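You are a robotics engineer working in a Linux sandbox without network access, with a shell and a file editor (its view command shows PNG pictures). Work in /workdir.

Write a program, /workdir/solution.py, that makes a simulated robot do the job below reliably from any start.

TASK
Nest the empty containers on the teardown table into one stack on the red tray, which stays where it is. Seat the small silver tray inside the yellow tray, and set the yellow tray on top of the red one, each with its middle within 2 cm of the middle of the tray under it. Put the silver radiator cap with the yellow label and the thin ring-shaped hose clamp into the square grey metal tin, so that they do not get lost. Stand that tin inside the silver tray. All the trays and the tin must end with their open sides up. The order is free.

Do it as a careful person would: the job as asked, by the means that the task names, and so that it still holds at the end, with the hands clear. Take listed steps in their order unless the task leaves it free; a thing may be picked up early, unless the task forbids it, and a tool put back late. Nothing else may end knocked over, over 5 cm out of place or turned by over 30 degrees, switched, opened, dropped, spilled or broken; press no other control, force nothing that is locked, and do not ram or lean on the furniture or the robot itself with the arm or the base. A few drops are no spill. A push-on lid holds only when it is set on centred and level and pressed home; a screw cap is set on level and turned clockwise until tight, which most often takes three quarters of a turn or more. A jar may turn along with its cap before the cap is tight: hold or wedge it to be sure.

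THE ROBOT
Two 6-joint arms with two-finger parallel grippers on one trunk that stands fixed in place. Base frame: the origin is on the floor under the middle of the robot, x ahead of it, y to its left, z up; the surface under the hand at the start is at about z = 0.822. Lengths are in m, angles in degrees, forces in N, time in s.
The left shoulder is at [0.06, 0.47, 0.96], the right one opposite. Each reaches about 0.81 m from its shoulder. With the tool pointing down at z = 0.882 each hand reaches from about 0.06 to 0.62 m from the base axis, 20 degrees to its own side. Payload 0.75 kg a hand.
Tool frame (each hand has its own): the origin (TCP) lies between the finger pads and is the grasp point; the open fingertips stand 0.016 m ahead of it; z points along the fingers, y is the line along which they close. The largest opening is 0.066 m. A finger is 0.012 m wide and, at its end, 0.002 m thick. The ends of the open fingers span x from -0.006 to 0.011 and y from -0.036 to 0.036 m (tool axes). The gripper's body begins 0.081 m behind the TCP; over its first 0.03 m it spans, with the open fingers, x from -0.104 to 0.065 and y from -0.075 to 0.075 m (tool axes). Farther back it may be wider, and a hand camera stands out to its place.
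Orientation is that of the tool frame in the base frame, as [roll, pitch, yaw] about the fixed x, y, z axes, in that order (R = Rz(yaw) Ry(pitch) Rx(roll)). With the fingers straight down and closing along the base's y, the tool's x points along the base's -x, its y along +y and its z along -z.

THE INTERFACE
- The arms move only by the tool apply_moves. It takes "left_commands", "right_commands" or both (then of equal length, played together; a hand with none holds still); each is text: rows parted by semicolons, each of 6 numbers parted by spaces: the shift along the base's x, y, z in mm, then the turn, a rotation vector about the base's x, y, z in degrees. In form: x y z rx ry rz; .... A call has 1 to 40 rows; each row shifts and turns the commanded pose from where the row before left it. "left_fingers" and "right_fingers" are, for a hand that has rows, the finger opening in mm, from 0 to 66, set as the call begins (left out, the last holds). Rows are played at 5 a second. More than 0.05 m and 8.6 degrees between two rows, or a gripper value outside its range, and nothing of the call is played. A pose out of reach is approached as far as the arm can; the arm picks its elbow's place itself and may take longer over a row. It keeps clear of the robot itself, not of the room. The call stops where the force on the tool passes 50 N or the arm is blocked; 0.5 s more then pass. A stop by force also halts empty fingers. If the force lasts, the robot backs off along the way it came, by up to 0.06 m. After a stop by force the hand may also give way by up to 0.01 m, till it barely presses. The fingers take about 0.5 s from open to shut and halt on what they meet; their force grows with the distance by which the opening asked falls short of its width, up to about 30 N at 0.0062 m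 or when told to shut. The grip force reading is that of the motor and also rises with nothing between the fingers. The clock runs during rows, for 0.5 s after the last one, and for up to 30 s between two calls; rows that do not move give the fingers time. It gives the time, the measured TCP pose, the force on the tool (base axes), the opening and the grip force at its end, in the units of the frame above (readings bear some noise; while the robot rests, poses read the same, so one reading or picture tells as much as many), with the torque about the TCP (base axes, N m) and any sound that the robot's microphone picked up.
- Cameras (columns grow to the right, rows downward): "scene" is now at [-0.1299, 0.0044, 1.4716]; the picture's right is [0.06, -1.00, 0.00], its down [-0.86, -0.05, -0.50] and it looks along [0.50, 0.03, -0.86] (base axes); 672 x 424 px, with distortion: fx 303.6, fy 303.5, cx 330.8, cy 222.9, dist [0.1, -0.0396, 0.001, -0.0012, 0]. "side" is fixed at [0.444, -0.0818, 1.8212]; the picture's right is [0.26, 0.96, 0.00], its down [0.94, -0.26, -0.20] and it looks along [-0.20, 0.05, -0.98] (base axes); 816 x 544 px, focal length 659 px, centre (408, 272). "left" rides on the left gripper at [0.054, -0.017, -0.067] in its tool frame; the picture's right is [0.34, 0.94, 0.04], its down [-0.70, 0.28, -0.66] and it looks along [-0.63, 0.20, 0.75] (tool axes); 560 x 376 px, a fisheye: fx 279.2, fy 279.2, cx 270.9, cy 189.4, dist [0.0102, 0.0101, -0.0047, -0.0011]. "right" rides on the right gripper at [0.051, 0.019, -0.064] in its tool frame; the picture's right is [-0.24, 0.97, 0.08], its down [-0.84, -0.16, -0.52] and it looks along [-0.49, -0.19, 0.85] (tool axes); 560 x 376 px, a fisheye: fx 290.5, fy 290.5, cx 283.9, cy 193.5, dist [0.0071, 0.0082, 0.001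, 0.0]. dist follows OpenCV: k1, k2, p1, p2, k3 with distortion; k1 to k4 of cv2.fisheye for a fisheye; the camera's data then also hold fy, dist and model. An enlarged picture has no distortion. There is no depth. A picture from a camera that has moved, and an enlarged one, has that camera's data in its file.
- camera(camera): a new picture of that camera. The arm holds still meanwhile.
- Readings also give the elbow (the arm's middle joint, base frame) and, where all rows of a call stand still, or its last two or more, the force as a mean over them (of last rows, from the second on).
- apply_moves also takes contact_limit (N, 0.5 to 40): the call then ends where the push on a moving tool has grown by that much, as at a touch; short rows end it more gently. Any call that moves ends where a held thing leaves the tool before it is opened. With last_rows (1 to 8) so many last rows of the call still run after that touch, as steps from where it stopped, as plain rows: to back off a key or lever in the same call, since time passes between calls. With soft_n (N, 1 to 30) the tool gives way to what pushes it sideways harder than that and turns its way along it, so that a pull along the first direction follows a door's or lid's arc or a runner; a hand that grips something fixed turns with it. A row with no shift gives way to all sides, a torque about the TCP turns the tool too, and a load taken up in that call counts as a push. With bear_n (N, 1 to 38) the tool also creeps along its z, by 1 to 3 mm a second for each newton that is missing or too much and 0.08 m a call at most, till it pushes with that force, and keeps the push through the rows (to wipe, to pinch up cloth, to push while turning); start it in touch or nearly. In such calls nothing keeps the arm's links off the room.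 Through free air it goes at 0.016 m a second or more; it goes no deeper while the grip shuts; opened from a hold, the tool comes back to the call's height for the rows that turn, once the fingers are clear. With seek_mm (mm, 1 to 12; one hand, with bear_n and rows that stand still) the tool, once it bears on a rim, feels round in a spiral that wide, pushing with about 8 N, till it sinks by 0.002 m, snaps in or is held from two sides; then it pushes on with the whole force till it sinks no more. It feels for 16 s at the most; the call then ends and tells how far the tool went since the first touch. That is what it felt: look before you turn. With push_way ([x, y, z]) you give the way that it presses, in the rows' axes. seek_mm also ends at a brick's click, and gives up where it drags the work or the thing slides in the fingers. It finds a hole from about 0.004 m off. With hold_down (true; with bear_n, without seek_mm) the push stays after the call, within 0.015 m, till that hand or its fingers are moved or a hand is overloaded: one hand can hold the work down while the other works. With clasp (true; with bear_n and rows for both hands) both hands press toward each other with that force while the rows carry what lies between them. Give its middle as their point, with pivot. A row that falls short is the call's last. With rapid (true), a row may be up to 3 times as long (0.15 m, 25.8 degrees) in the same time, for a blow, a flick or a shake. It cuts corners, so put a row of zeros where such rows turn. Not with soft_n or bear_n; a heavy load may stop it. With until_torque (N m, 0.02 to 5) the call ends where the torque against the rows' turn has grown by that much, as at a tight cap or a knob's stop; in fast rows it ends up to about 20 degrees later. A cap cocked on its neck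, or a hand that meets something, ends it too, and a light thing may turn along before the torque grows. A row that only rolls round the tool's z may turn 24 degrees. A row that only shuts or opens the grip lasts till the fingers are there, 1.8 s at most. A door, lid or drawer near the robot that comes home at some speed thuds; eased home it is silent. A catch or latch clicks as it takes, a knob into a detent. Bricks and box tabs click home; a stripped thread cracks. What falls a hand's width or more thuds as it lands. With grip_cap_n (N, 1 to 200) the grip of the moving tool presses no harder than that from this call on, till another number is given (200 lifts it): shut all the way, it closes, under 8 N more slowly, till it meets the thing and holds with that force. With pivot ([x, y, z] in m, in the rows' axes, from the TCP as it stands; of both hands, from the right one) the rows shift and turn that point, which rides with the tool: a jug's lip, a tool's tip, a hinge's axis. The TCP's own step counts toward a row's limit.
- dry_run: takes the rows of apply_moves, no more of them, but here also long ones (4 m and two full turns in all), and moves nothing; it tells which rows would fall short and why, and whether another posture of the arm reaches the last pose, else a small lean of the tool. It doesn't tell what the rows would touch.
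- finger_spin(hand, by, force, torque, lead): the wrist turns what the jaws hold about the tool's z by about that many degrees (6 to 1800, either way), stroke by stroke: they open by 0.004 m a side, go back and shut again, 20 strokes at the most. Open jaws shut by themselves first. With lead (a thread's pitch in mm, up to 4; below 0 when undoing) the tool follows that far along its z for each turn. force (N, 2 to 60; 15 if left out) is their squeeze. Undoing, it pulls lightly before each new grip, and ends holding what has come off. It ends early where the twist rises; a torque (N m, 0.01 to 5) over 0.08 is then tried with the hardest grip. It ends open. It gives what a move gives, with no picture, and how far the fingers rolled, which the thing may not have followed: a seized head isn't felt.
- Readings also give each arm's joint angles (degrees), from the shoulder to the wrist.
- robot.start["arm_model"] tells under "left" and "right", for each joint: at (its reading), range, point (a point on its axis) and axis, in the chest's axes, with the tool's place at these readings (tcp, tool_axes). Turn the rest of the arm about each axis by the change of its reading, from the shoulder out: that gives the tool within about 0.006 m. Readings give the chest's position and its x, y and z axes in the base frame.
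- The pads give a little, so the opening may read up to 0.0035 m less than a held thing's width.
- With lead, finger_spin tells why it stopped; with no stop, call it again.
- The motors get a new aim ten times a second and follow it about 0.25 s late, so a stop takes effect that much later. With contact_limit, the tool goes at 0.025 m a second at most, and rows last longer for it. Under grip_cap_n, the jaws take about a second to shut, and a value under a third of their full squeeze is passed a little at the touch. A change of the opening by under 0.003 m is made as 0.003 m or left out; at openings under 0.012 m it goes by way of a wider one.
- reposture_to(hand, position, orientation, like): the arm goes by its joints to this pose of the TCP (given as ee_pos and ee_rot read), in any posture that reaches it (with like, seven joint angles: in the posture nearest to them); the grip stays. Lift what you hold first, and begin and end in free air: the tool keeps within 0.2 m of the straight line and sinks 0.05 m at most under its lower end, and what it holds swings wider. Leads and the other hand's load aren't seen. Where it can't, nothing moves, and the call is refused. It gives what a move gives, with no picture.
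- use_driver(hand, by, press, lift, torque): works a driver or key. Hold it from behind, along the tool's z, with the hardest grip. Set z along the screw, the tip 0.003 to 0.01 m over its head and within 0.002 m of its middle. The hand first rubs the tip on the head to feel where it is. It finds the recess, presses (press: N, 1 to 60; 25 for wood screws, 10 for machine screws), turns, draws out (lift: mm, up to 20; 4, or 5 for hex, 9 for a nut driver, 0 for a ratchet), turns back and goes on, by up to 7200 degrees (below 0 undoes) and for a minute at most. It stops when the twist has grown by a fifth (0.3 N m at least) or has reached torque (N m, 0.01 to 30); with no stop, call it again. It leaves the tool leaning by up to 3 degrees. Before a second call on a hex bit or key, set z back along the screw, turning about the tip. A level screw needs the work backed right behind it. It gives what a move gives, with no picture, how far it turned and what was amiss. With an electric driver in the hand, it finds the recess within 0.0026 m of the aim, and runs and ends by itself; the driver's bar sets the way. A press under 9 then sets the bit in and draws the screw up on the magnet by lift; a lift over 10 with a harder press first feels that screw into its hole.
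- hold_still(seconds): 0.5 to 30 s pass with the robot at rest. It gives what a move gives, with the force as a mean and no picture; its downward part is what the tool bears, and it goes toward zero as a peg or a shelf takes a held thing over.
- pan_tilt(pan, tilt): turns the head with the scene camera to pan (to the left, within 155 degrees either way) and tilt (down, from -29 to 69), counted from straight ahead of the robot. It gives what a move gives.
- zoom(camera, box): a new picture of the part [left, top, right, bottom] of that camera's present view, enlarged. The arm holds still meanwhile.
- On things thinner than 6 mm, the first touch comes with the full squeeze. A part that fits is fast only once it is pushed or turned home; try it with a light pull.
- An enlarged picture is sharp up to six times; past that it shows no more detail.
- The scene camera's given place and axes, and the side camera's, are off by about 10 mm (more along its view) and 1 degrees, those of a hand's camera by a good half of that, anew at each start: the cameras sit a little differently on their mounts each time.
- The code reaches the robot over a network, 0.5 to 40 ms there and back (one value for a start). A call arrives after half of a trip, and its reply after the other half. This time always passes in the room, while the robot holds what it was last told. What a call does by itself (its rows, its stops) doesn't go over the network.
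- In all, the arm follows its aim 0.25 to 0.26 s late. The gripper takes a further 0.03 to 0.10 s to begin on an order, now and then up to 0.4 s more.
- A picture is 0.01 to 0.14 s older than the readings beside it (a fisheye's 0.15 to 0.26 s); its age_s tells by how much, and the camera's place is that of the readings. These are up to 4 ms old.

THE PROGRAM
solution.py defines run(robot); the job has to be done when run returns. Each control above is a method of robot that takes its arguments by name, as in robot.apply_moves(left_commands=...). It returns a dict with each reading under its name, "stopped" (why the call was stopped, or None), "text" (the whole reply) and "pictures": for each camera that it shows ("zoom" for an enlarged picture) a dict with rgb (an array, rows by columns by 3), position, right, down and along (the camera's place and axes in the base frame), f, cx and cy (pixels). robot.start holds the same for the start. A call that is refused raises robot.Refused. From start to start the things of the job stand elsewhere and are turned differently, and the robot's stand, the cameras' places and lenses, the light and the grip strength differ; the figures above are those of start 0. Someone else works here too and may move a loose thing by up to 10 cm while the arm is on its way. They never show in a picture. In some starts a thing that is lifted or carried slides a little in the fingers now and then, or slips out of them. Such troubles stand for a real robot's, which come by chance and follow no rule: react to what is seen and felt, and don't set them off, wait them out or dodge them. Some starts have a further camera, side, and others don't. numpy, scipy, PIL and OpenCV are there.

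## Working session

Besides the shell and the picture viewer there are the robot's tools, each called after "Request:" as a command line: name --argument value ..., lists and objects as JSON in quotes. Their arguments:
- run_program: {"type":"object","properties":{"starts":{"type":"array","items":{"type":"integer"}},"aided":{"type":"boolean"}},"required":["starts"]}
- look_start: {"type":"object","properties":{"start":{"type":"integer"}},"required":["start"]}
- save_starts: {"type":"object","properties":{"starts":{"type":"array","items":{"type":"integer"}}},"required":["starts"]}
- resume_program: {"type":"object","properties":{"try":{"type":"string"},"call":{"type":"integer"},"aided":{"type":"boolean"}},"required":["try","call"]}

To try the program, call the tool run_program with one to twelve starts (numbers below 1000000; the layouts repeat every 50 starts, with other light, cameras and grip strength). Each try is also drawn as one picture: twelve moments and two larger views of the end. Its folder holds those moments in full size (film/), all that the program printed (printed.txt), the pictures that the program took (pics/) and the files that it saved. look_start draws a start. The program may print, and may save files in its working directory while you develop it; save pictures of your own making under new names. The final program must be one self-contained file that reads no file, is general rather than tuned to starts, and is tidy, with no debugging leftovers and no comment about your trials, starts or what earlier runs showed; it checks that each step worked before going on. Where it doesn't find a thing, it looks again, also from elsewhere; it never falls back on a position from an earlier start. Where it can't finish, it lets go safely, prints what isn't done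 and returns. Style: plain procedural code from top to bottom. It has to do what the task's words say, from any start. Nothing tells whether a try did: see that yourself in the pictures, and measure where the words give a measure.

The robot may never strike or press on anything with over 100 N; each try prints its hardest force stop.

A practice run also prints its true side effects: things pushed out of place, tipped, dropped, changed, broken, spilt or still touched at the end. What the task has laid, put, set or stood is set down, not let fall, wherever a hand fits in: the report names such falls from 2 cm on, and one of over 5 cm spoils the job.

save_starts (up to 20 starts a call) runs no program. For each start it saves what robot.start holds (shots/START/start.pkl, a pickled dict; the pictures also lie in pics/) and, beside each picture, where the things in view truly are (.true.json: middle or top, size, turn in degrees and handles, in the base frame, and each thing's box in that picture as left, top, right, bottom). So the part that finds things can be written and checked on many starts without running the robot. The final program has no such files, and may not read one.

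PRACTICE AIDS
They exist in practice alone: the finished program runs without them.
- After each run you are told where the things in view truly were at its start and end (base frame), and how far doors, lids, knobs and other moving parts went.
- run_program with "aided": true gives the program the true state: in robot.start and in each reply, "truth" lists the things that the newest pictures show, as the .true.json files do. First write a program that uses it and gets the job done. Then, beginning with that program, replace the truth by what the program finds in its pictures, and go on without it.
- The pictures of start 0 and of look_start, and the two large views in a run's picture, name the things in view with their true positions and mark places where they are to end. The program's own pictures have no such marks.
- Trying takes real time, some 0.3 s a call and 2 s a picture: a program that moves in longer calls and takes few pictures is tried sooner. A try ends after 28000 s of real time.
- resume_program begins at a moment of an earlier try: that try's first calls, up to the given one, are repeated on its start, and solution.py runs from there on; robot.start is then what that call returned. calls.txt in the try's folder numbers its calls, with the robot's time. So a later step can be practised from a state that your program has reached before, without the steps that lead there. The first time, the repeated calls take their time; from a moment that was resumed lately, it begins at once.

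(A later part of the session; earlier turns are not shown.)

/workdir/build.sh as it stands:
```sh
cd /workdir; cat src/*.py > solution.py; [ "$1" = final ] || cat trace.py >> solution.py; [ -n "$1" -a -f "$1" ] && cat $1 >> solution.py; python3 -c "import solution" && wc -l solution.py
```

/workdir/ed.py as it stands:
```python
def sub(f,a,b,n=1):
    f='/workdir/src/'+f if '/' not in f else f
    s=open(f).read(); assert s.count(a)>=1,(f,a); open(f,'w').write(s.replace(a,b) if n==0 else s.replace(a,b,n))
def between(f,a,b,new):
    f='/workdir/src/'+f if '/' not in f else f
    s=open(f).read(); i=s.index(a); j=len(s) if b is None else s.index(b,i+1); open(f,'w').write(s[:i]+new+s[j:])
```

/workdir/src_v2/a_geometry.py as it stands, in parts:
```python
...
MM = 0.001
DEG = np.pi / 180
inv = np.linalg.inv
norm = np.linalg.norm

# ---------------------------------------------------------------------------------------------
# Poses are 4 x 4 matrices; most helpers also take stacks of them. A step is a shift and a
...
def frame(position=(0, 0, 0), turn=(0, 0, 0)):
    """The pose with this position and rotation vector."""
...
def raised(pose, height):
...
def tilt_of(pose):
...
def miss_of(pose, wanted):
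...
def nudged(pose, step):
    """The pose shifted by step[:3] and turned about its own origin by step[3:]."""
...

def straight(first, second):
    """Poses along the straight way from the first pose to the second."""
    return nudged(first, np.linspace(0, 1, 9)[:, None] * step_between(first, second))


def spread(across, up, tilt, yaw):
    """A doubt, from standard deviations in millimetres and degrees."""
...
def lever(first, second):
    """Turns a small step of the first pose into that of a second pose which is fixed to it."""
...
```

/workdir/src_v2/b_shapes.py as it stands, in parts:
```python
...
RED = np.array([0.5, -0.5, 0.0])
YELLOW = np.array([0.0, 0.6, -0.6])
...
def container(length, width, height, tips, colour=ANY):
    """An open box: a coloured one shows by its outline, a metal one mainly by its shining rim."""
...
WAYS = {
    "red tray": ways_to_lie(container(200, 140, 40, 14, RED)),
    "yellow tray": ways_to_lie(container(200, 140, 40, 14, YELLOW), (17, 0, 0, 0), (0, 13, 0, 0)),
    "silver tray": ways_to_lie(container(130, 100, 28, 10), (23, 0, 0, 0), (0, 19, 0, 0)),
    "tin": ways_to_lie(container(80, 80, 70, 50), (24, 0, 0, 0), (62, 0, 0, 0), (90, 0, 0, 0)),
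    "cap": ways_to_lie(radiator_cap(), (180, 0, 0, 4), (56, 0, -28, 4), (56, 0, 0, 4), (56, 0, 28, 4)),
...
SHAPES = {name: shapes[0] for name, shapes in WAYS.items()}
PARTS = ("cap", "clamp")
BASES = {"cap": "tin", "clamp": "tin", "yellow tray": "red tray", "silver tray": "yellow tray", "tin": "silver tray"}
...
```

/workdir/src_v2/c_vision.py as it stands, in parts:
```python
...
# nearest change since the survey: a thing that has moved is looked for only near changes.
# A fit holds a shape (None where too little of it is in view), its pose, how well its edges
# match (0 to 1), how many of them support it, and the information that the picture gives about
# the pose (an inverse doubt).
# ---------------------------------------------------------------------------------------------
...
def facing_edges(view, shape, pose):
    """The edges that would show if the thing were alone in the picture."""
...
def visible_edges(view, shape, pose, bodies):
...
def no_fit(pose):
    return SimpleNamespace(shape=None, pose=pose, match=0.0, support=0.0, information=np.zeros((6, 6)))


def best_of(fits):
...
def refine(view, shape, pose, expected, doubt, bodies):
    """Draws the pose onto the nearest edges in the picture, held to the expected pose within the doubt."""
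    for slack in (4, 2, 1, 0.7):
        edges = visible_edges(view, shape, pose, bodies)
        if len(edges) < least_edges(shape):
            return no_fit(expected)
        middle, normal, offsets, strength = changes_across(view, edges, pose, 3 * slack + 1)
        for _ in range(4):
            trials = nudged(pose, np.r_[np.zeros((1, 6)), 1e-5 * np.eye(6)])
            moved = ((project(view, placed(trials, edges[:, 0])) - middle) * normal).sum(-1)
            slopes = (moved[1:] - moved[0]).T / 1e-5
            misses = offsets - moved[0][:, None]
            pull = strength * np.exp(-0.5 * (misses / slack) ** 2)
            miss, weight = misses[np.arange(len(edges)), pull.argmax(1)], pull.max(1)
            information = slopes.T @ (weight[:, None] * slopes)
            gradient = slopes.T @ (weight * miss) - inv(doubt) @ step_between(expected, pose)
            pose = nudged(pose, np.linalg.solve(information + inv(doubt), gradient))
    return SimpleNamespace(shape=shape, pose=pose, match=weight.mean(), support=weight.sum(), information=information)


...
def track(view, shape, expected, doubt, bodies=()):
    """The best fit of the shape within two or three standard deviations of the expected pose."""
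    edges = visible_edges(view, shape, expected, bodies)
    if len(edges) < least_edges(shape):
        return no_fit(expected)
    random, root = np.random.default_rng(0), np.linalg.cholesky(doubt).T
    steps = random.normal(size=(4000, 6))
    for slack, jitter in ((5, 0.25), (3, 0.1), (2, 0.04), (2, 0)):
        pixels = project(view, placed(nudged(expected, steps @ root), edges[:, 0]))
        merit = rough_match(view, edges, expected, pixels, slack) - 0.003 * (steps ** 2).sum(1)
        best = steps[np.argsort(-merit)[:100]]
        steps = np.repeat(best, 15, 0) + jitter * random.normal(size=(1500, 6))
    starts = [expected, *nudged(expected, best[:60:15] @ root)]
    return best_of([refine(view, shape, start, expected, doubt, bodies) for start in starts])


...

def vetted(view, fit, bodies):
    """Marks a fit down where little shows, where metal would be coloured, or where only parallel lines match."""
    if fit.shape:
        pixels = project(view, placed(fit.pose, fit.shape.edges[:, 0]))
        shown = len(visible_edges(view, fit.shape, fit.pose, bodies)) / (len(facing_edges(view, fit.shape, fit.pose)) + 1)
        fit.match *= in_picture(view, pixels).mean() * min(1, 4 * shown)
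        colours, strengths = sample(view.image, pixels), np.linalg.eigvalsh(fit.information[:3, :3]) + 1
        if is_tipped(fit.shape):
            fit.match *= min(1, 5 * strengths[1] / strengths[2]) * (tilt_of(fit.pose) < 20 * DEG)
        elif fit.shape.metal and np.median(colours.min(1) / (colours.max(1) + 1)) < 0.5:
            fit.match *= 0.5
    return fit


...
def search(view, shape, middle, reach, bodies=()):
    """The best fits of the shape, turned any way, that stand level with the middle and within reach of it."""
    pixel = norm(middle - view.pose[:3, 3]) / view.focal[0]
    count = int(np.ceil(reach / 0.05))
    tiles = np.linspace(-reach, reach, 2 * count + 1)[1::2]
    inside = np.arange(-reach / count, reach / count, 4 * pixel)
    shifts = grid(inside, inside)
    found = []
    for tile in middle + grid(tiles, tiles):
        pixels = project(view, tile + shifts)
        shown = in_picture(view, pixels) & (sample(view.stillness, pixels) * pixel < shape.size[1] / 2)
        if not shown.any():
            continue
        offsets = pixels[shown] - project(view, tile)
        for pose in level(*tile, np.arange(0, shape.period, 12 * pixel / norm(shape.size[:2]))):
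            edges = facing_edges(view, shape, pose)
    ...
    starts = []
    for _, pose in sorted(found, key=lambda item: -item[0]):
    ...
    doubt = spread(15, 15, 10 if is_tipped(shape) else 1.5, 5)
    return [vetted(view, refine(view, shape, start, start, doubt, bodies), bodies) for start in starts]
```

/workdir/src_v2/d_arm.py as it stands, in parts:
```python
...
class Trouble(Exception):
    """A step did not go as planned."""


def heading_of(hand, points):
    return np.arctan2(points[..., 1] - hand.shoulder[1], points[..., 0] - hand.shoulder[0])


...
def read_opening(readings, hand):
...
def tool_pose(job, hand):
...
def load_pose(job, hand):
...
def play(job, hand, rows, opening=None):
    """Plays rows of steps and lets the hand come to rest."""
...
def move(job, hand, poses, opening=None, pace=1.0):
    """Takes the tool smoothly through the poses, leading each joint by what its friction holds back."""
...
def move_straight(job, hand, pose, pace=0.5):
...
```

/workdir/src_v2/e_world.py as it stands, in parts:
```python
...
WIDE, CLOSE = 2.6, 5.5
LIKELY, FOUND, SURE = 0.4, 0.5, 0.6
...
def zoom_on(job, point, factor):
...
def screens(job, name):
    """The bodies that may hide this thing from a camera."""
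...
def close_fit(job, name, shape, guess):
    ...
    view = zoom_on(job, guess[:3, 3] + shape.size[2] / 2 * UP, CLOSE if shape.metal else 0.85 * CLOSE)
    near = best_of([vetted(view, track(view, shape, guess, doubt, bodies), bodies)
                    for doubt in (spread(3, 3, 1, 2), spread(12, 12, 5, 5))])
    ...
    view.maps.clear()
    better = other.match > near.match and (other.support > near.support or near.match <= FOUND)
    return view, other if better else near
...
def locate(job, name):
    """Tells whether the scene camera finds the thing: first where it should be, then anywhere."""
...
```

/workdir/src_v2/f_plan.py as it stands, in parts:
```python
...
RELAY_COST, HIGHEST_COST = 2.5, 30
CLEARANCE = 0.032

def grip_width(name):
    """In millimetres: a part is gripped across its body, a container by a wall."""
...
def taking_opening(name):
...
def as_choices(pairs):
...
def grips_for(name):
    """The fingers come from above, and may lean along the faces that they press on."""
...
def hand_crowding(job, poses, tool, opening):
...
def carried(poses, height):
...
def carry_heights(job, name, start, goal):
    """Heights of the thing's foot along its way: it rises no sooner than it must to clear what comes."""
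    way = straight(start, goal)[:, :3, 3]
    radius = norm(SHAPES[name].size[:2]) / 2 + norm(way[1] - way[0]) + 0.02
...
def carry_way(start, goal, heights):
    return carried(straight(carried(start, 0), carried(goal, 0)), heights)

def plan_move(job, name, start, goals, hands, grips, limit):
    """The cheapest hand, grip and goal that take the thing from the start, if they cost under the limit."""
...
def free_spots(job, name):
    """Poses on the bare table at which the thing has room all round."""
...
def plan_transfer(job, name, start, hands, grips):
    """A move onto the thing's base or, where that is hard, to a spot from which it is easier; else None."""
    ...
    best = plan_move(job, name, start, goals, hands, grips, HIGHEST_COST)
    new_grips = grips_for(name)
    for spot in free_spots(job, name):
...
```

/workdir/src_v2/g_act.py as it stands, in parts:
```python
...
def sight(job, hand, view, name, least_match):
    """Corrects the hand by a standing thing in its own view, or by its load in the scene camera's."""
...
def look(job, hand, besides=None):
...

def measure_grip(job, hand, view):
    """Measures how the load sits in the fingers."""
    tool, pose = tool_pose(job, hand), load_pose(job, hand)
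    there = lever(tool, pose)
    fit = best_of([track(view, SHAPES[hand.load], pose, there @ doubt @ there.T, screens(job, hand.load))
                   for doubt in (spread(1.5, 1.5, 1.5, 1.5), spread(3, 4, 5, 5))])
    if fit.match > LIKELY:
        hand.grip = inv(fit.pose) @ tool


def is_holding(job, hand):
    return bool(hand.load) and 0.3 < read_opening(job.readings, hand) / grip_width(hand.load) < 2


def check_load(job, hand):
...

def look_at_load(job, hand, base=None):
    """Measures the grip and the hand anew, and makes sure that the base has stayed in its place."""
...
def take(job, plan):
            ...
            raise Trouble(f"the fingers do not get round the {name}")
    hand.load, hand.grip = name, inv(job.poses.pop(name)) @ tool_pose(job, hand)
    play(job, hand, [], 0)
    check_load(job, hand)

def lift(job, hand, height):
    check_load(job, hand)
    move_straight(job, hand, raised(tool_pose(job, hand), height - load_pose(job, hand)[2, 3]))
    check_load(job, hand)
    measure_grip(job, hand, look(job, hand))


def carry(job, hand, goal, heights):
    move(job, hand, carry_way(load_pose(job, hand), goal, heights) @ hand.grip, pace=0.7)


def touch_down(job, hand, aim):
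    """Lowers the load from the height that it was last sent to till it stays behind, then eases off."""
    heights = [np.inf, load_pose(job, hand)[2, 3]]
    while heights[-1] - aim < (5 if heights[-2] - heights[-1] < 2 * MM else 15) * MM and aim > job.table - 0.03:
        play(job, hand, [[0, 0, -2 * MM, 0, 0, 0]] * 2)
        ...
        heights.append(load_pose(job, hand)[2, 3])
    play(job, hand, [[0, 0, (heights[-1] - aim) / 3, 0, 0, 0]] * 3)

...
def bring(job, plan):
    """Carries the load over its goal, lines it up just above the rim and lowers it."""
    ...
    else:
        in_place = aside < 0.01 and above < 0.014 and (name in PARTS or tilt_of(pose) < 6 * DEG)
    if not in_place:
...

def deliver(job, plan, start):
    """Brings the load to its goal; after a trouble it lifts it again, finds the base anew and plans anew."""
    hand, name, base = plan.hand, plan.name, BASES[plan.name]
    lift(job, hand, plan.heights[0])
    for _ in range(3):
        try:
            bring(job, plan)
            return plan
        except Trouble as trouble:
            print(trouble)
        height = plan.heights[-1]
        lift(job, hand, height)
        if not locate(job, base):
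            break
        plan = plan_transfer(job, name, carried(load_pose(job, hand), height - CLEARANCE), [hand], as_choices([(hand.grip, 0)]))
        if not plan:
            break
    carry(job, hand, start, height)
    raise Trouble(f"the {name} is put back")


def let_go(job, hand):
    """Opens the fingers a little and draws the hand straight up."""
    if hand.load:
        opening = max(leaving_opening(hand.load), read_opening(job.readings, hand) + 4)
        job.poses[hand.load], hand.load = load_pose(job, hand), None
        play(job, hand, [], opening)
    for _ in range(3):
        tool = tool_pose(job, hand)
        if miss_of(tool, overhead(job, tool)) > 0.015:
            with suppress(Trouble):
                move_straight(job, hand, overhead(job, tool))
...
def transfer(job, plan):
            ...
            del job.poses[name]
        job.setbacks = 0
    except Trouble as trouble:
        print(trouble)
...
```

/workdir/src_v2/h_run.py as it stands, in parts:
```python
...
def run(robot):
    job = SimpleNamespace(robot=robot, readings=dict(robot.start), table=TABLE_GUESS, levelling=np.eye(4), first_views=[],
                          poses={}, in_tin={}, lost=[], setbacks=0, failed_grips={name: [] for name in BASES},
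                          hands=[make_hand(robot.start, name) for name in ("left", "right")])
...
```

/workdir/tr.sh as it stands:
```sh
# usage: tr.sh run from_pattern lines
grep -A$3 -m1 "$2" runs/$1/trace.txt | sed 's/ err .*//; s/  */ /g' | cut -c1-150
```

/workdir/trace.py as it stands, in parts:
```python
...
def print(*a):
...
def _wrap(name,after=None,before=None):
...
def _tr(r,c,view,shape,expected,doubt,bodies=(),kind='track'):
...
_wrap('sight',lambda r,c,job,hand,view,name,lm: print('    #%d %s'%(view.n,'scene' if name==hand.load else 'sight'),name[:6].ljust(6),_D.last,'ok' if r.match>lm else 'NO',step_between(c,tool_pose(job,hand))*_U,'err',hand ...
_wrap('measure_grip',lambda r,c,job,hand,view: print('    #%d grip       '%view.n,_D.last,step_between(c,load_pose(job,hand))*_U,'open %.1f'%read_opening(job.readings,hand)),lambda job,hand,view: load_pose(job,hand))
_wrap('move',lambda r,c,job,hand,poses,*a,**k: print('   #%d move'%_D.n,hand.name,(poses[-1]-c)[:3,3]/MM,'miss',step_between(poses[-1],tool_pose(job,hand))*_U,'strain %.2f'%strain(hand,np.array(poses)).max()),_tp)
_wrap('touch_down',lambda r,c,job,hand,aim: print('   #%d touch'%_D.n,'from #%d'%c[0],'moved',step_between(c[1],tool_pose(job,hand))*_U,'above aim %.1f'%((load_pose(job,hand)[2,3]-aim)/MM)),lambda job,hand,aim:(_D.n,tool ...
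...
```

```bash
cd /workdir && python3 - <<'E'
from ed import *
sub('a_geometry.py','''def straight(first, second):
    """Poses along the straight way from the first pose to the second."""
    return nudged(first, np.linspace(0, 1, 9)[:, None]''','''def straight(first, second, count=9):
    """Poses along the straight way from the first pose to the second."""
    return nudged(first, np.linspace(0, 1, count)[:, None]''')
sub('b_shapes.py','container(200, 140, 40, 14, RED)','container(200, 140, 40, 11, RED)')
sub('b_shapes.py','container(200, 140, 40, 14, YELLOW)','container(200, 140, 40, 11, YELLOW)')
sub('b_shapes.py','container(80, 80, 70, 50)','container(80, 80, 70, 46)')
sub('c_vision.py','''# A fit holds a shape (None where too little of it is in view), its pose, how well its edges
# match (0 to 1), how many of them support it, and the information that the picture gives about
# the pose (an inverse doubt).''','''# A fit holds a shape (None where too little of it is in view), its pose, the count of its edges
# in view, how well they match (0 to 1), and the information that the picture gives about the
# pose (an inverse doubt).''')
sub('c_vision.py','match=0.0, support=0.0,','count=0, match=0.0,')
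sub('c_vision.py','match=weight.mean(), support=weight.sum(),','count=len(edges), match=weight.mean(),')
sub('c_vision.py','shown = len(visible_edges(view, fit.shape, fit.pose, bodies)) / (len(facing_edges(view, fit.shape, fit.pose)) + 1)','shown = fit.count / (len(facing_edges(view, fit.shape, fit.pose)) + 1)')
sub('c_vision.py','def vetted(view, fit, bodies):','def vetted(view, fit):')
sub('c_vision.py','vetted(view, refine(view, shape, start, start, doubt, bodies), bodies)','vetted(view, refine(view, shape, start, start, doubt, bodies))')
sub('e_world.py','vetted(view, track(view, shape, guess, doubt, bodies), bodies)','vetted(view, track(view, shape, guess, doubt, bodies))')
sub('e_world.py','(other.support > near.support or near.match <= FOUND)','(other.match * other.count > near.match * near.count or near.match <= FOUND)')
sub('d_arm.py','''    """A step did not go as planned."""
''','''    """A step did not go as planned."""


class Sagging(Trouble):
    """The load has slid so far that it hangs from the fingertips."""
''')
# planning
sub('f_plan.py','CLEARANCE = 0.032','CLEARANCE, STAGE = 0.032, 0.04')
sub('f_plan.py','way = straight(start, goal)[:, :3, 3]','way = straight(start, goal, max(4, 2 + int(miss_of(start, goal) / STAGE)))[:, :3, 3]')
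sub('f_plan.py','carried(straight(carried(start, 0), carried(goal, 0)), heights)','carried(straight(carried(start, 0), carried(goal, 0), len(heights)), heights)')
between('f_plan.py','    new_grips = grips_for(name)','    return best','''    new_grips, relay_cost = grips_for(name), RELAY_COST * (1 + 4 * job.relays.count(name))
    others = {other: pose for other, pose in job.poses.items() if other != name}
    for spot in free_spots(job, name):
        limit = (best.cost if best else HIGHEST_COST) - relay_cost
        first = limit > 0 and plan_move(job, name, start, as_choices([(spot, 0)]), hands, grips, limit)
        second = first and plan_move(job, name, spot, goals, job.hands, new_grips, limit - first.cost)
        if second:
            cost = first.cost + second.cost + hand_crowding(job, others, spot @ second.grip, taking_opening(name))
            if cost < limit:
                best = SimpleNamespace(**{**vars(first), "cost": cost + relay_cost, "base": None})
''')
between('g_act.py','def measure_grip','def is_holding','''def measure_grip(job, hand, view):
    """Measures how the load sits in the fingers: as before, unless it has clearly slid along their faces."""
    tool, pose, bodies = tool_pose(job, hand), load_pose(job, hand), screens(job, hand.load)
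    axes = lever(tool, pose) @ np.kron(np.diag([MM, DEG]), tool[:3, :3])
    snug, loose = axes * [0.7, 0.4, 0.7, 0.7, 0.7, 0.5], axes * [4, 0.4, 6, 2.5, 5, 5 if hand.load in PARTS else 1]
    kept = refine(view, SHAPES[hand.load], pose, pose, snug @ snug.T, bodies)
    slid = track(view, SHAPES[hand.load], raised(pose, -3 * MM), loose @ loose.T, bodies)
    fit = slid if slid.match > kept.match + 0.08 else kept
    if fit.match > LIKELY:
        hand.grip = inv(fit.pose) @ tool
    return fit


''')
between('g_act.py','def look_at_load','# ------','''def check_sag(job, hand, scene, expected, grip_fit):
    """Corrects the hand by its load in the scene camera's view, unless the load hangs far from where it should."""
    error = hand.error
    fit = sight(job, hand, scene, hand.load, FOUND)
    if fit.shape and fit.match <= FOUND:
        hand.doubt = hand.doubt + spread(8, 8, 2, 2)
        fit = sight(job, hand, scene, hand.load, FOUND)
    agreement = sum(each.count * (each.match - (LIKELY + FOUND) / 2) for each in (fit, grip_fit))
    if agreement < 0 or tilt_of(inv(expected) @ load_pose(job, hand)) > 10 * DEG:
        hand.error = error
        raise Sagging(f"the {hand.load} has slid in the fingers")


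def look_at_load(job, hand, base=None):
    """Measures the grip and the hand anew, and makes sure that the base has stayed in its place."""
    check_load(job, hand)
    view = look(job, hand, base)
    expected = load_pose(job, hand)
    grip_fit = measure_grip(job, hand, view)
    fits = []
    if hand.load not in PARTS:
        scene = zoom_on(job, expected[:3, 3], 0.85 * CLOSE)
        check_sag(job, hand, scene, expected, grip_fit)
        if base:
            fits.append(track(scene, SHAPES[base], job.poses[base], spread(1, 1, 0.3, 0.5), screens(job, base)))
    if base:
        fits.append(sight(job, hand, view, base, LIKELY if hand.load in PARTS else FOUND))
    if any(fit.shape for fit in fits) and best_of(fits).match <= LIKELY:
        raise Trouble(f"the {base} is not where it was")


''')
sub('g_act.py','''    hand.load, hand.grip = name, inv(job.poses.pop(name)) @ tool_pose(job, hand)
''','''    centring = frame((inv(tool_pose(job, hand)) @ wanted)[:3, 3] * [0, 1, 0])
    hand.load, hand.grip = name, inv(job.poses.pop(name)) @ tool_pose(job, hand) @ centring
''')
between('g_act.py','def lift','def touch_down','''def lift(job, hand, height):
    check_load(job, hand)
    move_straight(job, hand, raised(tool_pose(job, hand), height - load_pose(job, hand)[2, 3]))
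    check_load(job, hand)


def carry(job, hand, goal, heights):
    """A container goes in stages, with a look before each: if it sagged, it would sweep things along."""
    way = carry_way(load_pose(job, hand), goal, heights)
    for stage in [way] if hand.load in PARTS else way[1:, None]:
        look_at_load(job, hand)
        move(job, hand, stage @ hand.grip, pace=0.7)


''')
sub('g_act.py','''    play(job, hand, [[0, 0, (heights[-1] - aim) / 3, 0, 0, 0]] * 3)''','''    play(job, hand, [[0, 0, min((heights[-1] - aim) / 3, 3 * MM), 0, 0, 0]] * 3)''')
sub('g_act.py','''        in_place = aside < 0.01 and above < 0.014 and (name in PARTS or tilt_of(pose) < 6 * DEG)''','''        in_place = aside < 0.01 and above < (0.014 if name == "tin" else 0.022) and (name in PARTS or tilt_of(pose) < 7 * DEG)''')
between('g_act.py','def deliver','def let_go','''def deliver(job, plan, start):
    """Brings the load to its goal. After a trouble it finds the base anew and tries again, or puts the load back."""
    hand, name, base = plan.hand, plan.name, BASES[plan.name]
    lift(job, hand, plan.heights[0])
    for _ in range(3):
        height, base_pose = plan.heights[-1], job.poses[base]
        try:
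            bring(job, plan)
            return plan
        except Sagging as trouble:
            if norm((load_pose(job, hand) - plan.goal)[:2, 3]) < SHAPES[name].size[0] - 0.06:
                raise
            print(trouble)
            break
        except Trouble as trouble:
            print(trouble)
        lift(job, hand, height)
        if not locate(job, base):
            break
        again = plan if miss_of(job.poses[base], base_pose) < 4 * MM else None
        here = carried(load_pose(job, hand), height - CLEARANCE)
        plan = plan_transfer(job, name, here, [hand], as_choices([(hand.grip, 0)])) or again
        if not plan:
            break
        plan.heights = carry_heights(job, name, here, plan.goal)
    pose = load_pose(job, hand)
    move(job, hand, carry_way(pose, start, np.full(9, pose[2, 3])) @ hand.grip, pace=0.7)
    raise Trouble(f"the {name} is put back")


''')
sub('g_act.py','''        job.setbacks = 0
''','''        elif not plan.base:
            job.relays.append(name)
        job.setbacks = 0
''')
sub('h_run.py','poses={}, in_tin={}, lost=[], setbacks=0,','poses={}, in_tin={}, lost=[], relays=[], setbacks=0,')
sub('/workdir/trace.py',"print('    #%d grip       '%view.n,_D.last,","print('    #%d grip       '%view.n,'m%.2f n%d'%(r.match,r.count),")
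sub('/workdir/trace.py',"_wrap('move',","_wrap('measure_grip',lambda r,c,job,hand,view: r.shape and _tr(r,None,view,r.shape,r.pose,None,screens(job,hand.load),'close'))\n_wrap('move',")
E
grep -n "SimpleNamespace(robot\|setbacks=0" t10.py; sed -i 's/setbacks=0/setbacks=0,relays=[]/' t10.py; cat t10.py | head -30; sh build.sh
```

```text
from dev import *
def mkjob(s):
    import json
    T={}
    for f in glob.glob(f'shots/{s}/pics/*.true.json'):
        for t in json.load(open(f))['things']: T[t['name']]=t
    hands=[SimpleNamespace(name=n,shoulder=np.array([0.06,y,0.96]),error=np.zeros(6),error_heading=0,load=None) for n,y in(('left',.47),('right',-.47))]
    job=SimpleNamespace(hands=hands,poses={n:tpose(T[MN[n]]) for n in SHAPES},clutter=np.zeros((len(MAP_X),len(MAP_Y))))
    job.table=job.poses['tin'][2,3]
    front=min(placed(p,SHAPES[n].edges[:,0])[:,0].min() for n,p in job.poses.items()); job.clutter[MAP_X<front]=-1; job.clutter[MAP_X>0.62]=0.03
    return job
if __name__=='__main__':
  rng=np.random.default_rng(1)
  for s in range(int(sys.argv[1]),int(sys.argv[2])):
    job=mkjob(s); out=[]; t0=time.time()
    for n in BASES:
        for k in range(3):
            t1=time.time()
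            grips=grips_for(n); grips.costs += [hand_crowding(job, job.poses, tool, taking_opening(n)) for tool in job.poses[n] @ grips.poses]
            try: p=plan_transfer(job,n,job.poses[n],job.hands,grips)
            except Trouble as e: pass
            if not p: out.append(n[:3]+" FAIL"); break
            lean=180-tilt_of(p.grip)/DEG; x=''
            if p.base:
                rel=inv(job.poses[p.base])@p.goal
                x={'cap':'h%.0f'%(rel[2,3]/MM),'clamp':'h%.0f'%(rel[2,3]/MM),'yellow tray':'tw%.0f'%((yaw_of(rel)/DEG+90)%180-90),'silver tray':'s%.0f'%(rel[1,3]/MM),'tin':''}[n]
            out.append('%s %s l%.0f c%.1f %s(%.0fs)'%(n[:3],p.hand.name[0],lean,p.cost,x if p.base else 'RELAY',time.time()-t1))
            job.poses[n]=p.goal
            if p.base: break
        if n in PARTS: del job.poses[n]
1421 solution.py
```

```bash
cd /workdir && python3 - <<'E'
from ed import *
between('g_act.py','def is_holding','def check_sag','''def is_holding(job, hand):
    return bool(hand.load) and read_opening(job.readings, hand) > 0.3 * grip_width(hand.load)


def check_load(job, hand):
    if not is_holding(job, hand):
        raise Trouble(f"the {hand.load} is not between the fingers")
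    if read_opening(job.readings, hand) > 2 * grip_width(hand.load):
        raise Sagging(f"the {hand.load} sits askew in the fingers")


''')
E
sed -i 's/job=SimpleNamespace(hands=hands,/job=SimpleNamespace(relays=[],hands=hands,/' t10.py; (OMP_NUM_THREADS=1 python3 t10.py 0 15 > a.txt & OMP_NUM_THREADS=1 python3 t10.py 15 30 > b.txt; wait); cat a.txt b.txt | sed 's/cap [^|]*| cla [^|]*|//; s/([0-9]*s)//g' | cut -c1-150; sh build.sh
```

```text
0  yel l l14 c0.3 tw10 | sil l l28 c2.2 s0 | tin r l21 c0.4 
1  yel l l35 c3.0 tw-10 | sil r l0 c0.0 s0 | tin r l7 c0.1 
2  yel l l42 c5.5 tw20 | sil l l0 c4.9 RELAY | sil r l28 c2.8 s-0 | tin r l7 c0.1 
3  yel l l28 c2.1 tw10 | sil l l35 c4.2 s0 | tin r l7 c0.1 
4  yel l l7 c3.5 RELAY | yel r l21 c1.1 tw-10 | sil r l0 c0.2 s0 | tin r l0 c0.1 
5  yel l l14 c0.3 tw10 | sil l l21 c1.8 s-0 | tin r l21 c0.5 
6  yel l l35 c2.7 tw10 | sil r l14 c0.3 s0 | tin r l21 c0.5 
7  yel l l35 c3.4 tw-10 | sil r l28 c3.7 s0 | tin r l28 c1.3 
8  yel r l21 c0.8 tw-10 | sil r l0 c0.2 s0 | tin r l0 c0.1 
9  yel l l7 c0.1 tw10 | sil l l21 c1.0 s0 | tin r l28 c2.3 
10  yel l l35 c3.5 tw-10 | sil r l21 c1.0 s0 | tin r l21 c0.5 
11  yel l l14 c0.6 tw10 | sil l l21 c1.3 s-0 | tin r l0 c0.0 
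12  yel r l21 c1.3 tw10 | sil l l0 c3.0 RELAY | sil r l14 c0.4 s0 | tin r l0 c0.1 
13  yel l l28 c2.5 tw-10 | sil l l0 c4.5 RELAY | sil r l28 c1.7 s0 | tin r l21 c0.4 
14  yel l l0 c0.0 tw-10 | sil l l0 c0.1 s-0 | tin r l14 c0.2 
15  yel l l0 c7.1 RELAY | yel l l42 c5.7 tw10 | sil r l21 c1.5 s0 | tin r l0 c0.1 
16  yel l l28 c3.1 tw-10 | sil l l0 c2.6 RELAY | sil r l7 c0.2 s0 | tin r l21 c0.4 
17  yel l l0 c5.1 RELAY | yel r l28 c3.8 tw-10 | sil r l7 c0.1 s0 | tin r l0 c0.0 
18  yel l l7 c0.2 tw10 | sil l l21 c1.8 s0 | tin r l14 c0.2 
19  yel l l42 c4.6 tw10 | sil r l14 c0.5 s0 | tin r l14 c0.2 
20  yel l l21 c0.7 tw-10 | sil l l28 c2.4 s0 | tin r l21 c0.5 
21  yel l l21 c1.5 tw-10 | sil l l0 c3.9 RELAY | sil r l28 c1.8 s-0 | tin r l14 c0.3 
22  yel l l35 c3.4 tw10 | sil r l14 c0.6 s0 | tin r l7 c0.1 
23  yel l l14 c0.8 tw10 | sil r l21 c1.0 s0 | tin r l28 c1.2 
24  yel l l0 c3.5 RELAY | yel r l21 c0.8 tw10 | sil r l0 c0.0 s0 | tin r l0 c0.0 
25  yel r l21 c1.2 tw10 | sil r l7 c0.5 s0 | tin r l0 c0.0 
26  yel l l7 c0.0 tw-10 | sil l l21 c0.8 s0 | tin r l0 c3.7 RELAY | tin l l28 c1.2 
27  yel l l0 c0.0 tw10 | sil l l7 c0.3 s0 | tin r l28 c1.2 
28  yel l l28 c2.3 tw10 | sil r l7 c0.9 s0 | tin r l7 c0.1 
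29  yel l l28 c4.1 tw-10 | sil l l0 c4.7 RELAY | sil r l28 c2.6 s-0 | tin r l14 c0.4 
1423 solution.py
```

Request:
run_program --starts '[7,16,17,20,21,22]' --aided true

```text
start 7: the program ran to its end; ended at 516 s after 248 calls; force stops 0; side effects: none; picture: runs/012_start7/film.png
truly, at the start (base frame, m): bolt tray middle [0.375, 0.127, 0.839], turned -86.0 degrees; sorting tray middle [0.516, 0.235, 0.845], turned -88.0 degrees; parts tray middle [0.541, -0.054, 0.845], turned 106.0 degrees; radiator cap middle [0.423, -0.293, 0.838], turned -94.0 degrees; screw tin middle [0.54, -0.225, 0.86], turned -170.0 degrees; hose clamp middle [0.373, -0.105, 0.831], turned 88.0 degrees; fitted oil filter middle [0.721, -0.17, 0.916], turned -89.0 degrees
truly, at the end (base frame, m): bolt tray middle [0.543, -0.053, 0.883], turned -84.0 degrees; sorting tray middle [0.543, -0.053, 0.885], turned -84.0 degrees; parts tray middle [0.541, -0.054, 0.845], turned 106.0 degrees; radiator cap middle [0.539, -0.054, 0.89], turned -129.0 degrees; screw tin middle [0.541, -0.057, 0.908], turned -174.0 degrees; hose clamp middle [0.546, -0.055, 0.908], turned 52.0 degrees; camshaft middle [0.394, -0.735, 0.85], turned -88.0 degrees; wiring harness middle [0.446, -0.77, 0.863], turned -88.0 degrees; valve spring middle [0.577, 0.514, 0.851], turned -130.0 degrees; maxi fuse middle [0.58, 0.44, 0.83], turned -121.0 degrees; rocker arm middle [0.594, 0.585, 0.836], turned -113.0 degrees
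Done.
calls 248 pictures 140 cpu 136

start 16: the program ran to its end; ended at 557 s after 276 calls; force stops 0; side effects: none; picture: runs/012_start16/film.png
truly, at the start (base frame, m): bolt tray middle [0.327, 0.181, 0.833], turned -82.0 degrees; sorting tray middle [0.47, 0.243, 0.839], turned -90.0 degrees; parts tray middle [0.509, -0.079, 0.839], turned -89.0 degrees; radiator cap middle [0.366, -0.161, 0.832], turned 1.0 degrees; screw tin middle [0.422, -0.266, 0.854], turned 173.0 degrees; hose clamp middle [0.334, 0.011, 0.825], turned 115.0 degrees; fitted oil filter middle [0.684, -0.185, 0.909], turned -101.0 degrees
truly, at the end (base frame, m): bolt tray middle [0.506, -0.078, 0.877], turned 81.0 degrees; sorting tray middle [0.51, -0.077, 0.879], turned -99.0 degrees; parts tray middle [0.509, -0.079, 0.839], turned -89.0 degrees; radiator cap middle [0.506, -0.08, 0.884], turned 37.0 degrees; screw tin middle [0.504, -0.076, 0.902], turned 171.0 degrees; hose clamp middle [0.517, -0.064, 0.9], turned 122.0 degrees; camshaft middle [0.36, -0.769, 0.843], turned -87.0 degrees; valve spring middle [0.521, 0.44, 0.845], turned -139.0 degrees; wiring harness middle [0.413, -0.803, 0.857], turned -87.0 degrees; rocker arm middle [0.545, 0.547, 0.829], turned -100.0 degrees; flange bolt middle [0.606, 0.523, 0.825], turned -91.0 degrees; relay middle [0.615, 0.441, 0.837], turned 157.0 degrees; flange bolt middle [0.598, 0.591, 0.825], turned -173.0 degrees; valve lifter middle [0.568, 0.711, 0.832], turned 50.0 degrees; timing cover middle [0.571, -0.768, 0.864], turned -107.0 degrees; maxi fuse middle [0.617, 0.37, 0.823], turned -118.0 degrees
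Done.
calls 276 pictures 153 cpu 136

start 17: the program ran to its end; ended at 550 s after 291 calls; force stops 0; side effects: none; picture: runs/012_start17/film.png
truly, at the start (base frame, m): bolt tray middle [0.322, 0.087, 0.836], turned -81.0 degrees; sorting tray middle [0.451, 0.22, 0.842], turned -80.0 degrees; parts tray middle [0.484, -0.155, 0.842], turned -54.0 degrees; radiator cap middle [0.339, -0.314, 0.835], turned 38.0 degrees; screw tin middle [0.515, -0.353, 0.857], turned 17.0 degrees; hose clamp middle [0.323, -0.087, 0.828], turned 68.0 degrees; fitted oil filter middle [0.672, -0.143, 0.912], turned -72.0 degrees; oil filter housing middle [0.672, -0.143, 0.845], turned -72.0 degrees
truly, at the end (base frame, m): bolt tray middle [0.485, -0.154, 0.88], turned -64.0 degrees; sorting tray middle [0.488, -0.154, 0.882], turned 116.0 degrees; parts tray middle [0.484, -0.155, 0.842], turned -54.0 degrees; radiator cap middle [0.486, -0.158, 0.887], turned 71.0 degrees; screw tin middle [0.485, -0.156, 0.905], turned 26.0 degrees; hose clamp middle [0.488, -0.151, 0.904], turned 72.0 degrees; camshaft middle [0.353, -0.765, 0.846], turned -87.0 degrees; valve spring middle [0.517, 0.452, 0.848], turned 144.0 degrees; wiring harness middle [0.405, -0.799, 0.86], turned -87.0 degrees; rocker arm middle [0.54, 0.557, 0.832], turned -112.0 degrees; maxi fuse middle [0.53, 0.363, 0.826], turned -139.0 degrees; flange bolt middle [0.599, 0.539, 0.829], turned -53.0 degrees; flange bolt middle [0.587, 0.595, 0.829], turned -172.0 degrees; relay middle [0.604, 0.422, 0.84], turned 121.0 degrees; valve lifter middle [0.556, 0.715, 0.835], turned 51.0 degrees; socket middle [0.64, 0.446, 0.841], turned 101.0 degrees
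the yellow tray does not go down to its place
Done.
calls 291 pictures 164 cpu 129

start 20: the program ran to its end; ended at 490 s after 246 calls; force stops 0; side effects: none; picture: runs/012_start20/film.png
truly, at the start (base frame, m): bolt tray middle [0.343, 0.139, 0.827], turned -84.0 degrees; sorting tray middle [0.478, 0.261, 0.833], turned -83.0 degrees; parts tray middle [0.49, -0.046, 0.833], turned 107.0 degrees; radiator cap middle [0.416, -0.32, 0.825], turned 107.0 degrees; screw tin middle [0.496, -0.251, 0.848], turned -90.0 degrees; hose clamp middle [0.393, -0.139, 0.819], turned 45.0 degrees
truly, at the end (base frame, m): bolt tray middle [0.488, -0.041, 0.871], turned -83.0 degrees; sorting tray middle [0.489, -0.046, 0.873], turned -84.0 degrees; parts tray middle [0.49, -0.046, 0.833], turned 107.0 degrees; radiator cap middle [0.489, -0.042, 0.877], turned 68.0 degrees; screw tin middle [0.485, -0.045, 0.896], turned -83.0 degrees; hose clamp middle [0.488, -0.036, 0.894], turned 49.0 degrees; camshaft middle [0.414, -0.729, 0.837], turned -84.0 degrees; wiring harness middle [0.468, -0.761, 0.851], turned -84.0 degrees; rocker arm middle [0.537, 0.6, 0.823], turned -109.0 degrees; valve spring middle [0.582, 0.531, 0.839], turned -149.0 degrees; relay middle [0.586, 0.487, 0.831], turned -172.0 degrees; flange bolt middle [0.597, 0.586, 0.819], turned -50.0 degrees; flange bolt middle [0.583, 0.641, 0.819], turned -170.0 degrees
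stopped in row 14 (left hand): the held thing left the tool; the commanded pose is now the measured one
Done.
calls 246 pictures 135 cpu 117

start 21: the program ran to its end; ended at 481 s after 247 calls; force stops 0; side effects: none; picture: runs/012_start21/film.png
truly, at the start (base frame, m): bolt tray middle [0.318, 0.237, 0.836], turned -84.0 degrees; sorting tray middle [0.481, 0.254, 0.842], turned -87.0 degrees; parts tray middle [0.484, -0.069, 0.842], turned 170.0 degrees; radiator cap middle [0.399, -0.327, 0.834], turned -7.0 degrees; screw tin middle [0.566, -0.244, 0.857], turned -140.0 degrees; hose clamp middle [0.435, -0.186, 0.828], turned -136.0 degrees; fitted oil filter middle [0.707, -0.218, 0.912], turned -89.0 degrees
truly, at the end (base frame, m): bolt tray middle [0.486, -0.069, 0.88], turned 0.0 degrees; sorting tray middle [0.485, -0.07, 0.882], turned 180.0 degrees; parts tray middle [0.484, -0.069, 0.842], turned 170.0 degrees; radiator cap middle [0.474, -0.063, 0.886], turned 44.0 degrees; screw tin middle [0.481, -0.069, 0.905], turned -89.0 degrees; hose clamp middle [0.48, -0.069, 0.904], turned -133.0 degrees; camshaft middle [0.389, -0.777, 0.846], turned -86.0 degrees; valve spring middle [0.535, 0.433, 0.848], turned -175.0 degrees; rocker arm middle [0.556, 0.548, 0.832], turned -111.0 degrees; wiring harness middle [0.442, -0.81, 0.86], turned -86.0 degrees; relay middle [0.592, 0.476, 0.84], turned -176.0 degrees; flange bolt middle [0.615, 0.531, 0.828], turned -52.0 degrees; flange bolt middle [0.603, 0.587, 0.828], turned -172.0 degrees; valve lifter middle [0.57, 0.707, 0.835], turned 51.0 degrees
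the clamp is not where it was
Done.
calls 247 pictures 138 cpu 119

start 22: the program ran to its end; ended at 603 s after 284 calls; force stops 0; side effects: low bit on the floor; picture: runs/012_start22/film.png
truly, at the start (base frame, m): bolt tray middle [0.31, 0.12, 0.825], turned -93.0 degrees; sorting tray middle [0.446, 0.191, 0.831], turned -88.0 degrees; parts tray middle [0.477, -0.121, 0.831], turned 79.0 degrees; radiator cap middle [0.297, -0.245, 0.824], turned 93.0 degrees; screw tin middle [0.385, -0.333, 0.846], turned -63.0 degrees; hose clamp middle [0.318, -0.103, 0.817], turned -173.0 degrees; fitted oil filter middle [0.625, -0.177, 0.902], turned -103.0 degrees; oil filter housing middle [0.625, -0.177, 0.834], turned -103.0 degrees; piston tray middle [0.616, 0.204, 0.826], turned -91.0 degrees
truly, at the end (base frame, m): bolt tray middle [0.483, -0.124, 0.869], turned -92.0 degrees; sorting tray middle [0.481, -0.121, 0.871], turned -91.0 degrees; parts tray middle [0.477, -0.121, 0.831], turned 79.0 degrees; radiator cap middle [1.251, -0.02, 0.004], turned -26.0 degrees; screw tin middle [0.482, -0.125, 0.894], turned -92.0 degrees; hose clamp middle [0.47, -0.13, 0.869], turned -176.0 degrees; camshaft middle [0.255, -0.758, 0.836], turned -93.0 degrees; wiring harness middle [0.303, -0.798, 0.849], turned -93.0 degrees; valve spring middle [0.535, 0.415, 0.837], turned -120.0 degrees; wiring harness middle [0.554, -0.566, 0.839], turned -76.0 degrees; timing cover middle [0.453, -0.784, 0.857], turned -121.0 degrees; rocker arm middle [0.577, 0.537, 0.822], turned -118.0 degrees; relay middle [0.618, 0.427, 0.83], turned 128.0 degrees; maxi fuse middle [0.583, 0.368, 0.816], turned -130.0 degrees; flange bolt middle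 [0.634, 0.514, 0.818], turned -59.0 degrees; flange bolt middle [0.628, 0.571, 0.818], turned -178.0 degrees
stopped in row 12 (right hand): the held thing left the tool; the commanded pose is now the measured one
the cap is not between the fingers
the cap is not where it was
Not done: the cap is not in its place at the tin
calls 284 pictures 166 cpu 183
```

```bash
cd /workdir && sh tr.sh 012_start22 "PLAN cap" 90 | grep -v "sight red\|sight yel\|sight sil"; python3 - <<'E'
import pickle
L=pickle.load(open('/workdir/runs/012_start22/log.pkl','rb')); last=None
for i,(k,a,o) in enumerate(L['rec'][:120]):
    for t in o.get('truth') or []:
        if t['name']=='radiator cap' and (t['centre'],t['tilt'])!=last: last=(t['centre'],t['tilt']); print(i+1,k,last,t['yaw'])
E
```

```text
PLAN cap right -> tin lean 0 cost 0.0 carry 102-102 grip [ 4.4 0.0 30.0] goal [ 388.2 -334.0 853.3] yaw 72 0s
 #16 move right [ 36.8 343.0 -118.1] miss [ 0.1 0.5 -3.1 -0.1 0.5 0.0] strain 0.00
 #17 sight cap m0.58 n74 ok [ 0.3 -0.5 -0.5 0.0 -0.1 0.1]
 #18 move right [ 1.4 -1.0 -89.2] miss [-1.9 -0.5 0.9 0.2 0.0 -0.1] strain 0.00
 #19 sight cap m0.69 n75 ok [ 0.9 0.3 -0.8 0.1 0.0 0.1]
 #20 move right [ 0.9 0.0 -32.4] miss [-0.3 -0.0 -0.3 0.2 -0.2 0.1] strain 0.00
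 #21 sight cap m0.66 n71 ok [ 0.6 0.3 -0.2 0.0 0.1 0.1]
 #22 move right [ -0.6 -0.1 -19.3] miss [-0.1 -0.6 0.2 0.1 0.1 -0.1] strain 0.00
 #23 sight cap m0.61 n71 ok [ 0.1 -0.1 0.4 -0.1 0.0 0.0]
 #25 move right [ 0.0 0.0 101.7] miss [-1.5 -0.2 -3.7 -0.6 0.8 0.3] strain 0.00
 #26 grip m0.47 n71 [-0.2 -0.3 -0.8 -0.2 0.6 -0.3] open 43.8
 TEXT 27 stopped in row 12 (right hand): the held thing left the tool; the commanded pose is now the measured one ['heard: thud\nstopped in row 12 (ri
stopped in row 12 (right hand): the held thing left the tool; the commanded pose is now the measured one
the cap is not between the fingers
 TEXT 28 None ['heard: thud']
 #29 move right [ 0.0 0.0 40.8] miss [-1.8 -1.0 -3.6 -0.3 0.6 -0.1] strain 0.00
 #30 move right [-101.1 -274.9 120.3] miss [ 2.1 2.2 3.8 -0.4 0.2 0.0] strain 0.00
 #31 fit clamp m0.78 w0 [ 325.4 -102.3 807.4] yaw -174.7 tilt 0.7 from guess [ 0.6 -0.1 -0.9 -0.1 -0.7 0.0]
 #32 fit cap m0.25 w2 [ 341.1 -287.8 917.9] yaw 25.8 tilt 1.8 from guess [-21.1 20.4 6.6 -1.4 0.9 -52.2]
 #36 fit cap m0.39 w0 [ 353.6 -330.3 811.0] yaw 144.2 tilt 0.5 from guess [ 0.1 -7.4 7.1 -0.6 -0.5 63.5]
 #37 fit cap m0.44 w1 [ 424.7 -357.7 803.7] yaw -132.7 tilt 0.1 from guess [ 19.0 3.1 -0.1 -0.6 0.1 160.0]
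 #38 fit cap m0.17 w4 [ 438.0 -429.3 814.5] yaw 37.2 tilt 4.8 from guess [ -7.2 9.6 2.9 3.3 -4.7 -69.8]
 #39 fit cap m0.33 w3 [ 466.4 -369.7 804.6] yaw 125.3 tilt 6.9 from guess [-22.6 -13.3 -2.1 -1.9 7.2 64.7]
 #40 fit cap m0.32 w0 [ 476.1 -402.0 785.8] yaw 26.8 tilt 7.0 from guess [ -9.5 3.3 -17.8 -5.7 4.2 -2.5]
 #41 fit cap m0.57 w1 [ 421.8 -403.7 807.8] yaw 116.8 tilt 1.4 from guess [-0.8 -0.3 0.1 1.0 1.0 2.1]
 #42 fit cap m0.29 w2 [ 409.2 -318.0 848.5] yaw 128.6 tilt 10.4 from guess [-5.0 1.9 3.5 -0.3 0.9 1.2]
 #43 fit cap m0.38 w0 [ 358.2 -332.6 802.5] yaw 146.1 tilt 0.1 from guess [ 4.7 -9.7 -1.4 -0.8 -0.1 65.4]
 #44 fit cap m0.42 w1 [ 425.9 -358.4 802.3] yaw 31.4 tilt 0.2 from guess [ 6.2 -1.4 -2.1 0.1 -0.3 -154.4]
 #45 fit cap m0.33 w4 [ 439.9 -340.4 808.8] yaw 31.9 tilt 4.4 from guess [ 2.2 -14.5 3.9 -18.2 4.2 13.4]
 #46 fit tin m0.72 w0 [ 391.1 -340.3 808.5] yaw 30.4 tilt 0.2 from guess [ 2.9 -6.4 0.1 -0.1 -0.2 3.9]
 #47 fit silver tray m0.78 w0 [312.8 120.3 808.3] yaw 86.7 tilt 0.1 from guess [ 0.0 0.0 -0.0 0.1 0.0 0.0]
 #48 fit yellow tray m0.87 w0 [449.6 190.3 808.3] yaw 91.6 tilt 0.8 from guess [ 0.0 0.0 -0.1 0.0 0.8 -0.0]
 #49 fit red tray m0.88 w0 [ 479.4 -121.2 808.2] yaw 78.6 tilt 0.9 from guess [ 0.1 -0.0 -0.1 -0.1 0.9 0.0]
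PLAN cap right -> tin lean 7 cost 2.1 carry 102-102 grip [ 2.4 0.0 20.4] goal [ 391.0 -340.3 853.3] yaw 75 0s
 #51 move right [ 158.6 176.1 -120.5] miss [-1.0 0.2 -3.3 1.1 1.1 -0.1] strain 0.19
 #52 sight tin m0.72 n91 ok [ 0.5 0.1 -0.7 0.1 -0.1 0.1]
 #52 sight cap m0.14 n58 NO [0.0 0.0 0.0 0.0 0.0 0.0]
the cap is not where it was
 #54 move right [-162.3 -179.4 118.4] miss [ 1.5 -0.1 5.4 -1.0 1.3 0.3] strain 0.00
 #55 fit clamp m0.78 w0 [ 325.4 -102.3 807.3] yaw -174.7 tilt 0.7 from guess [ 0.8 -0.2 -1.0 -0.1 -0.7 0.0]
 #56 fit cap m0.19 w2 [ 408.8 -396.9 805.7] yaw 145.1 tilt 4.7 from guess [-13.1 6.9 -2.6 4.5 1.5 28.2]
 #60 fit cap m0.38 w2 [ 355.6 -322.5 807.0] yaw 32.7 tilt 3.6 from guess [ 1.0 1.9 -0.4 3.5 -1.7 -50.8]
 #61 fit cap m0.41 w2 [ 387.8 -298.8 811.4] yaw 39.3 tilt 2.0 from guess [-6.3 5.3 1.1 0.2 -1.8 18.0]
 #62 fit cap m0.18 w2 [ 491.3 -352.7 804.6] yaw 52.5 tilt 3.8 from guess [ 3.3 3.7 -0.7 -0.9 3.5 -1.2]
 #63 fit cap m0.20 w0 [ 448.2 -332.0 813.9] yaw 8.1 tilt 0.6 from guess [ 7.8 5.6 8.3 -0.4 0.8 3.0]
 #64 fit cap m0.34 w1 [ 414.8 -343.7 797.3] yaw 46.7 tilt 0.1 from guess [10.8 10.4 0.9 0.1 -0.1 5.7]
 #65 fit cap m0.45 w1 [ 395.8 -306.6 807.9] yaw 14.8 tilt 4.3 from guess [ 0.2 -1.5 -0.2 -3.5 1.9 3.4]
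 #66 fit cap m0.29 w4 [ 409.1 -319.5 844.4] yaw 116.5 tilt 15.3 from guess [-0.5 0.1 -0.5 0.1 0.1 -0.3]
 #67 fit cap m0.22 w4 [ 418.3 -376.1 805.1] yaw 43.1 tilt 12.8 from guess [ 23.8 23.3 1.4 9.8 -15.9 -70.9]
 #68 fit cap m0.28 w2 [ 347.9 -314.4 885.7] yaw 26.8 tilt 1.5 from guess [ 6.8 -2.7 -7.3 -0.5 -0.1 -3.0]
 #69 fit cap m0.29 w3 [ 365.8 -300.4 891.4] yaw 31.0 tilt 2.4 from guess [-2.5 -2.6 0.0 -8.1 8.9 -5.6]
 #70 move right [ 160.4 176.3 -107.1] miss [-2.3 -0.2 -5.5 -0.2 0.5 -0.4] strain 0.00
 #71 sight tin m0.72 n55 ok [-0.2 -1.3 -1.2 0.3 -0.1 0.0]
 #72 move right [-161.2 -175.1 108.8] miss [ 1.8 -0.7 5.8 0.2 -0.4 0.4] strain 0.00
 #74 move right [ 158.2 480.7 -107.5] miss [ -0.1 0.0 -13.9 -0.8 0.5 -0.2] strain 0.05
 #77 move right [-160.3 -479.0 111.1] miss [ 2.2 0.5 13.9 0.3 -1.4 0.3] strain 0.00
 #79 move left [ 140.5 -416.6 -107.9] miss [ 0.8 0.9 -15.5 1.4 1.2 0.0] strain 0.25
 #82 move left [-143.8 419.1 120.4] miss [ 1.6 0.9 14.2 0.2 -1.2 -0.1] strain 0.00
 #83 move right [ 157.9 279.5 -115.6] miss [-2.4 -0.3 -7.1 -0.9 0.5 -0.5] strain 0.00
 #85 move right [-156.2 -280.3 113.3] miss [ 2.6 0.4 6.8 0.7 -0.6 0.2] strain 0.00
 #86 move left [ 138.4 -220.8 -115.9] miss [-3.3 -0.6 -7.7 0.4 0.8 0.1] strain 0.00
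 #88 move left [-135.6 219.9 110.1] miss [ 3.6 -1.0 7.7 -0.2 -1.4 -0.3] strain 0.00
 #89 move right [ 157.5 79.6 -108.4] miss [-3.2 0.2 -5.4 -0.7 0.9 0.3] strain 0.00
 #90 sight tin m0.69 n50 ok [-0.6 1.4 0.1 -0.2 -0.1 -0.2]
 #91 move right [-156.1 -81.0 107.8] miss [ 4.2 -0.4 5.6 0.6 -0.9 -0.6] strain 0.00
1 apply_moves ([0.297, -0.245, 0.824], 0) 93.0
25 apply_moves ([0.294, -0.245, 0.921], 4) 94.0
27 apply_moves ([0.78, -0.081, 0.028], 91) -1.0
28 apply_moves ([1.251, -0.02, 0.004], 0) -26.0
```

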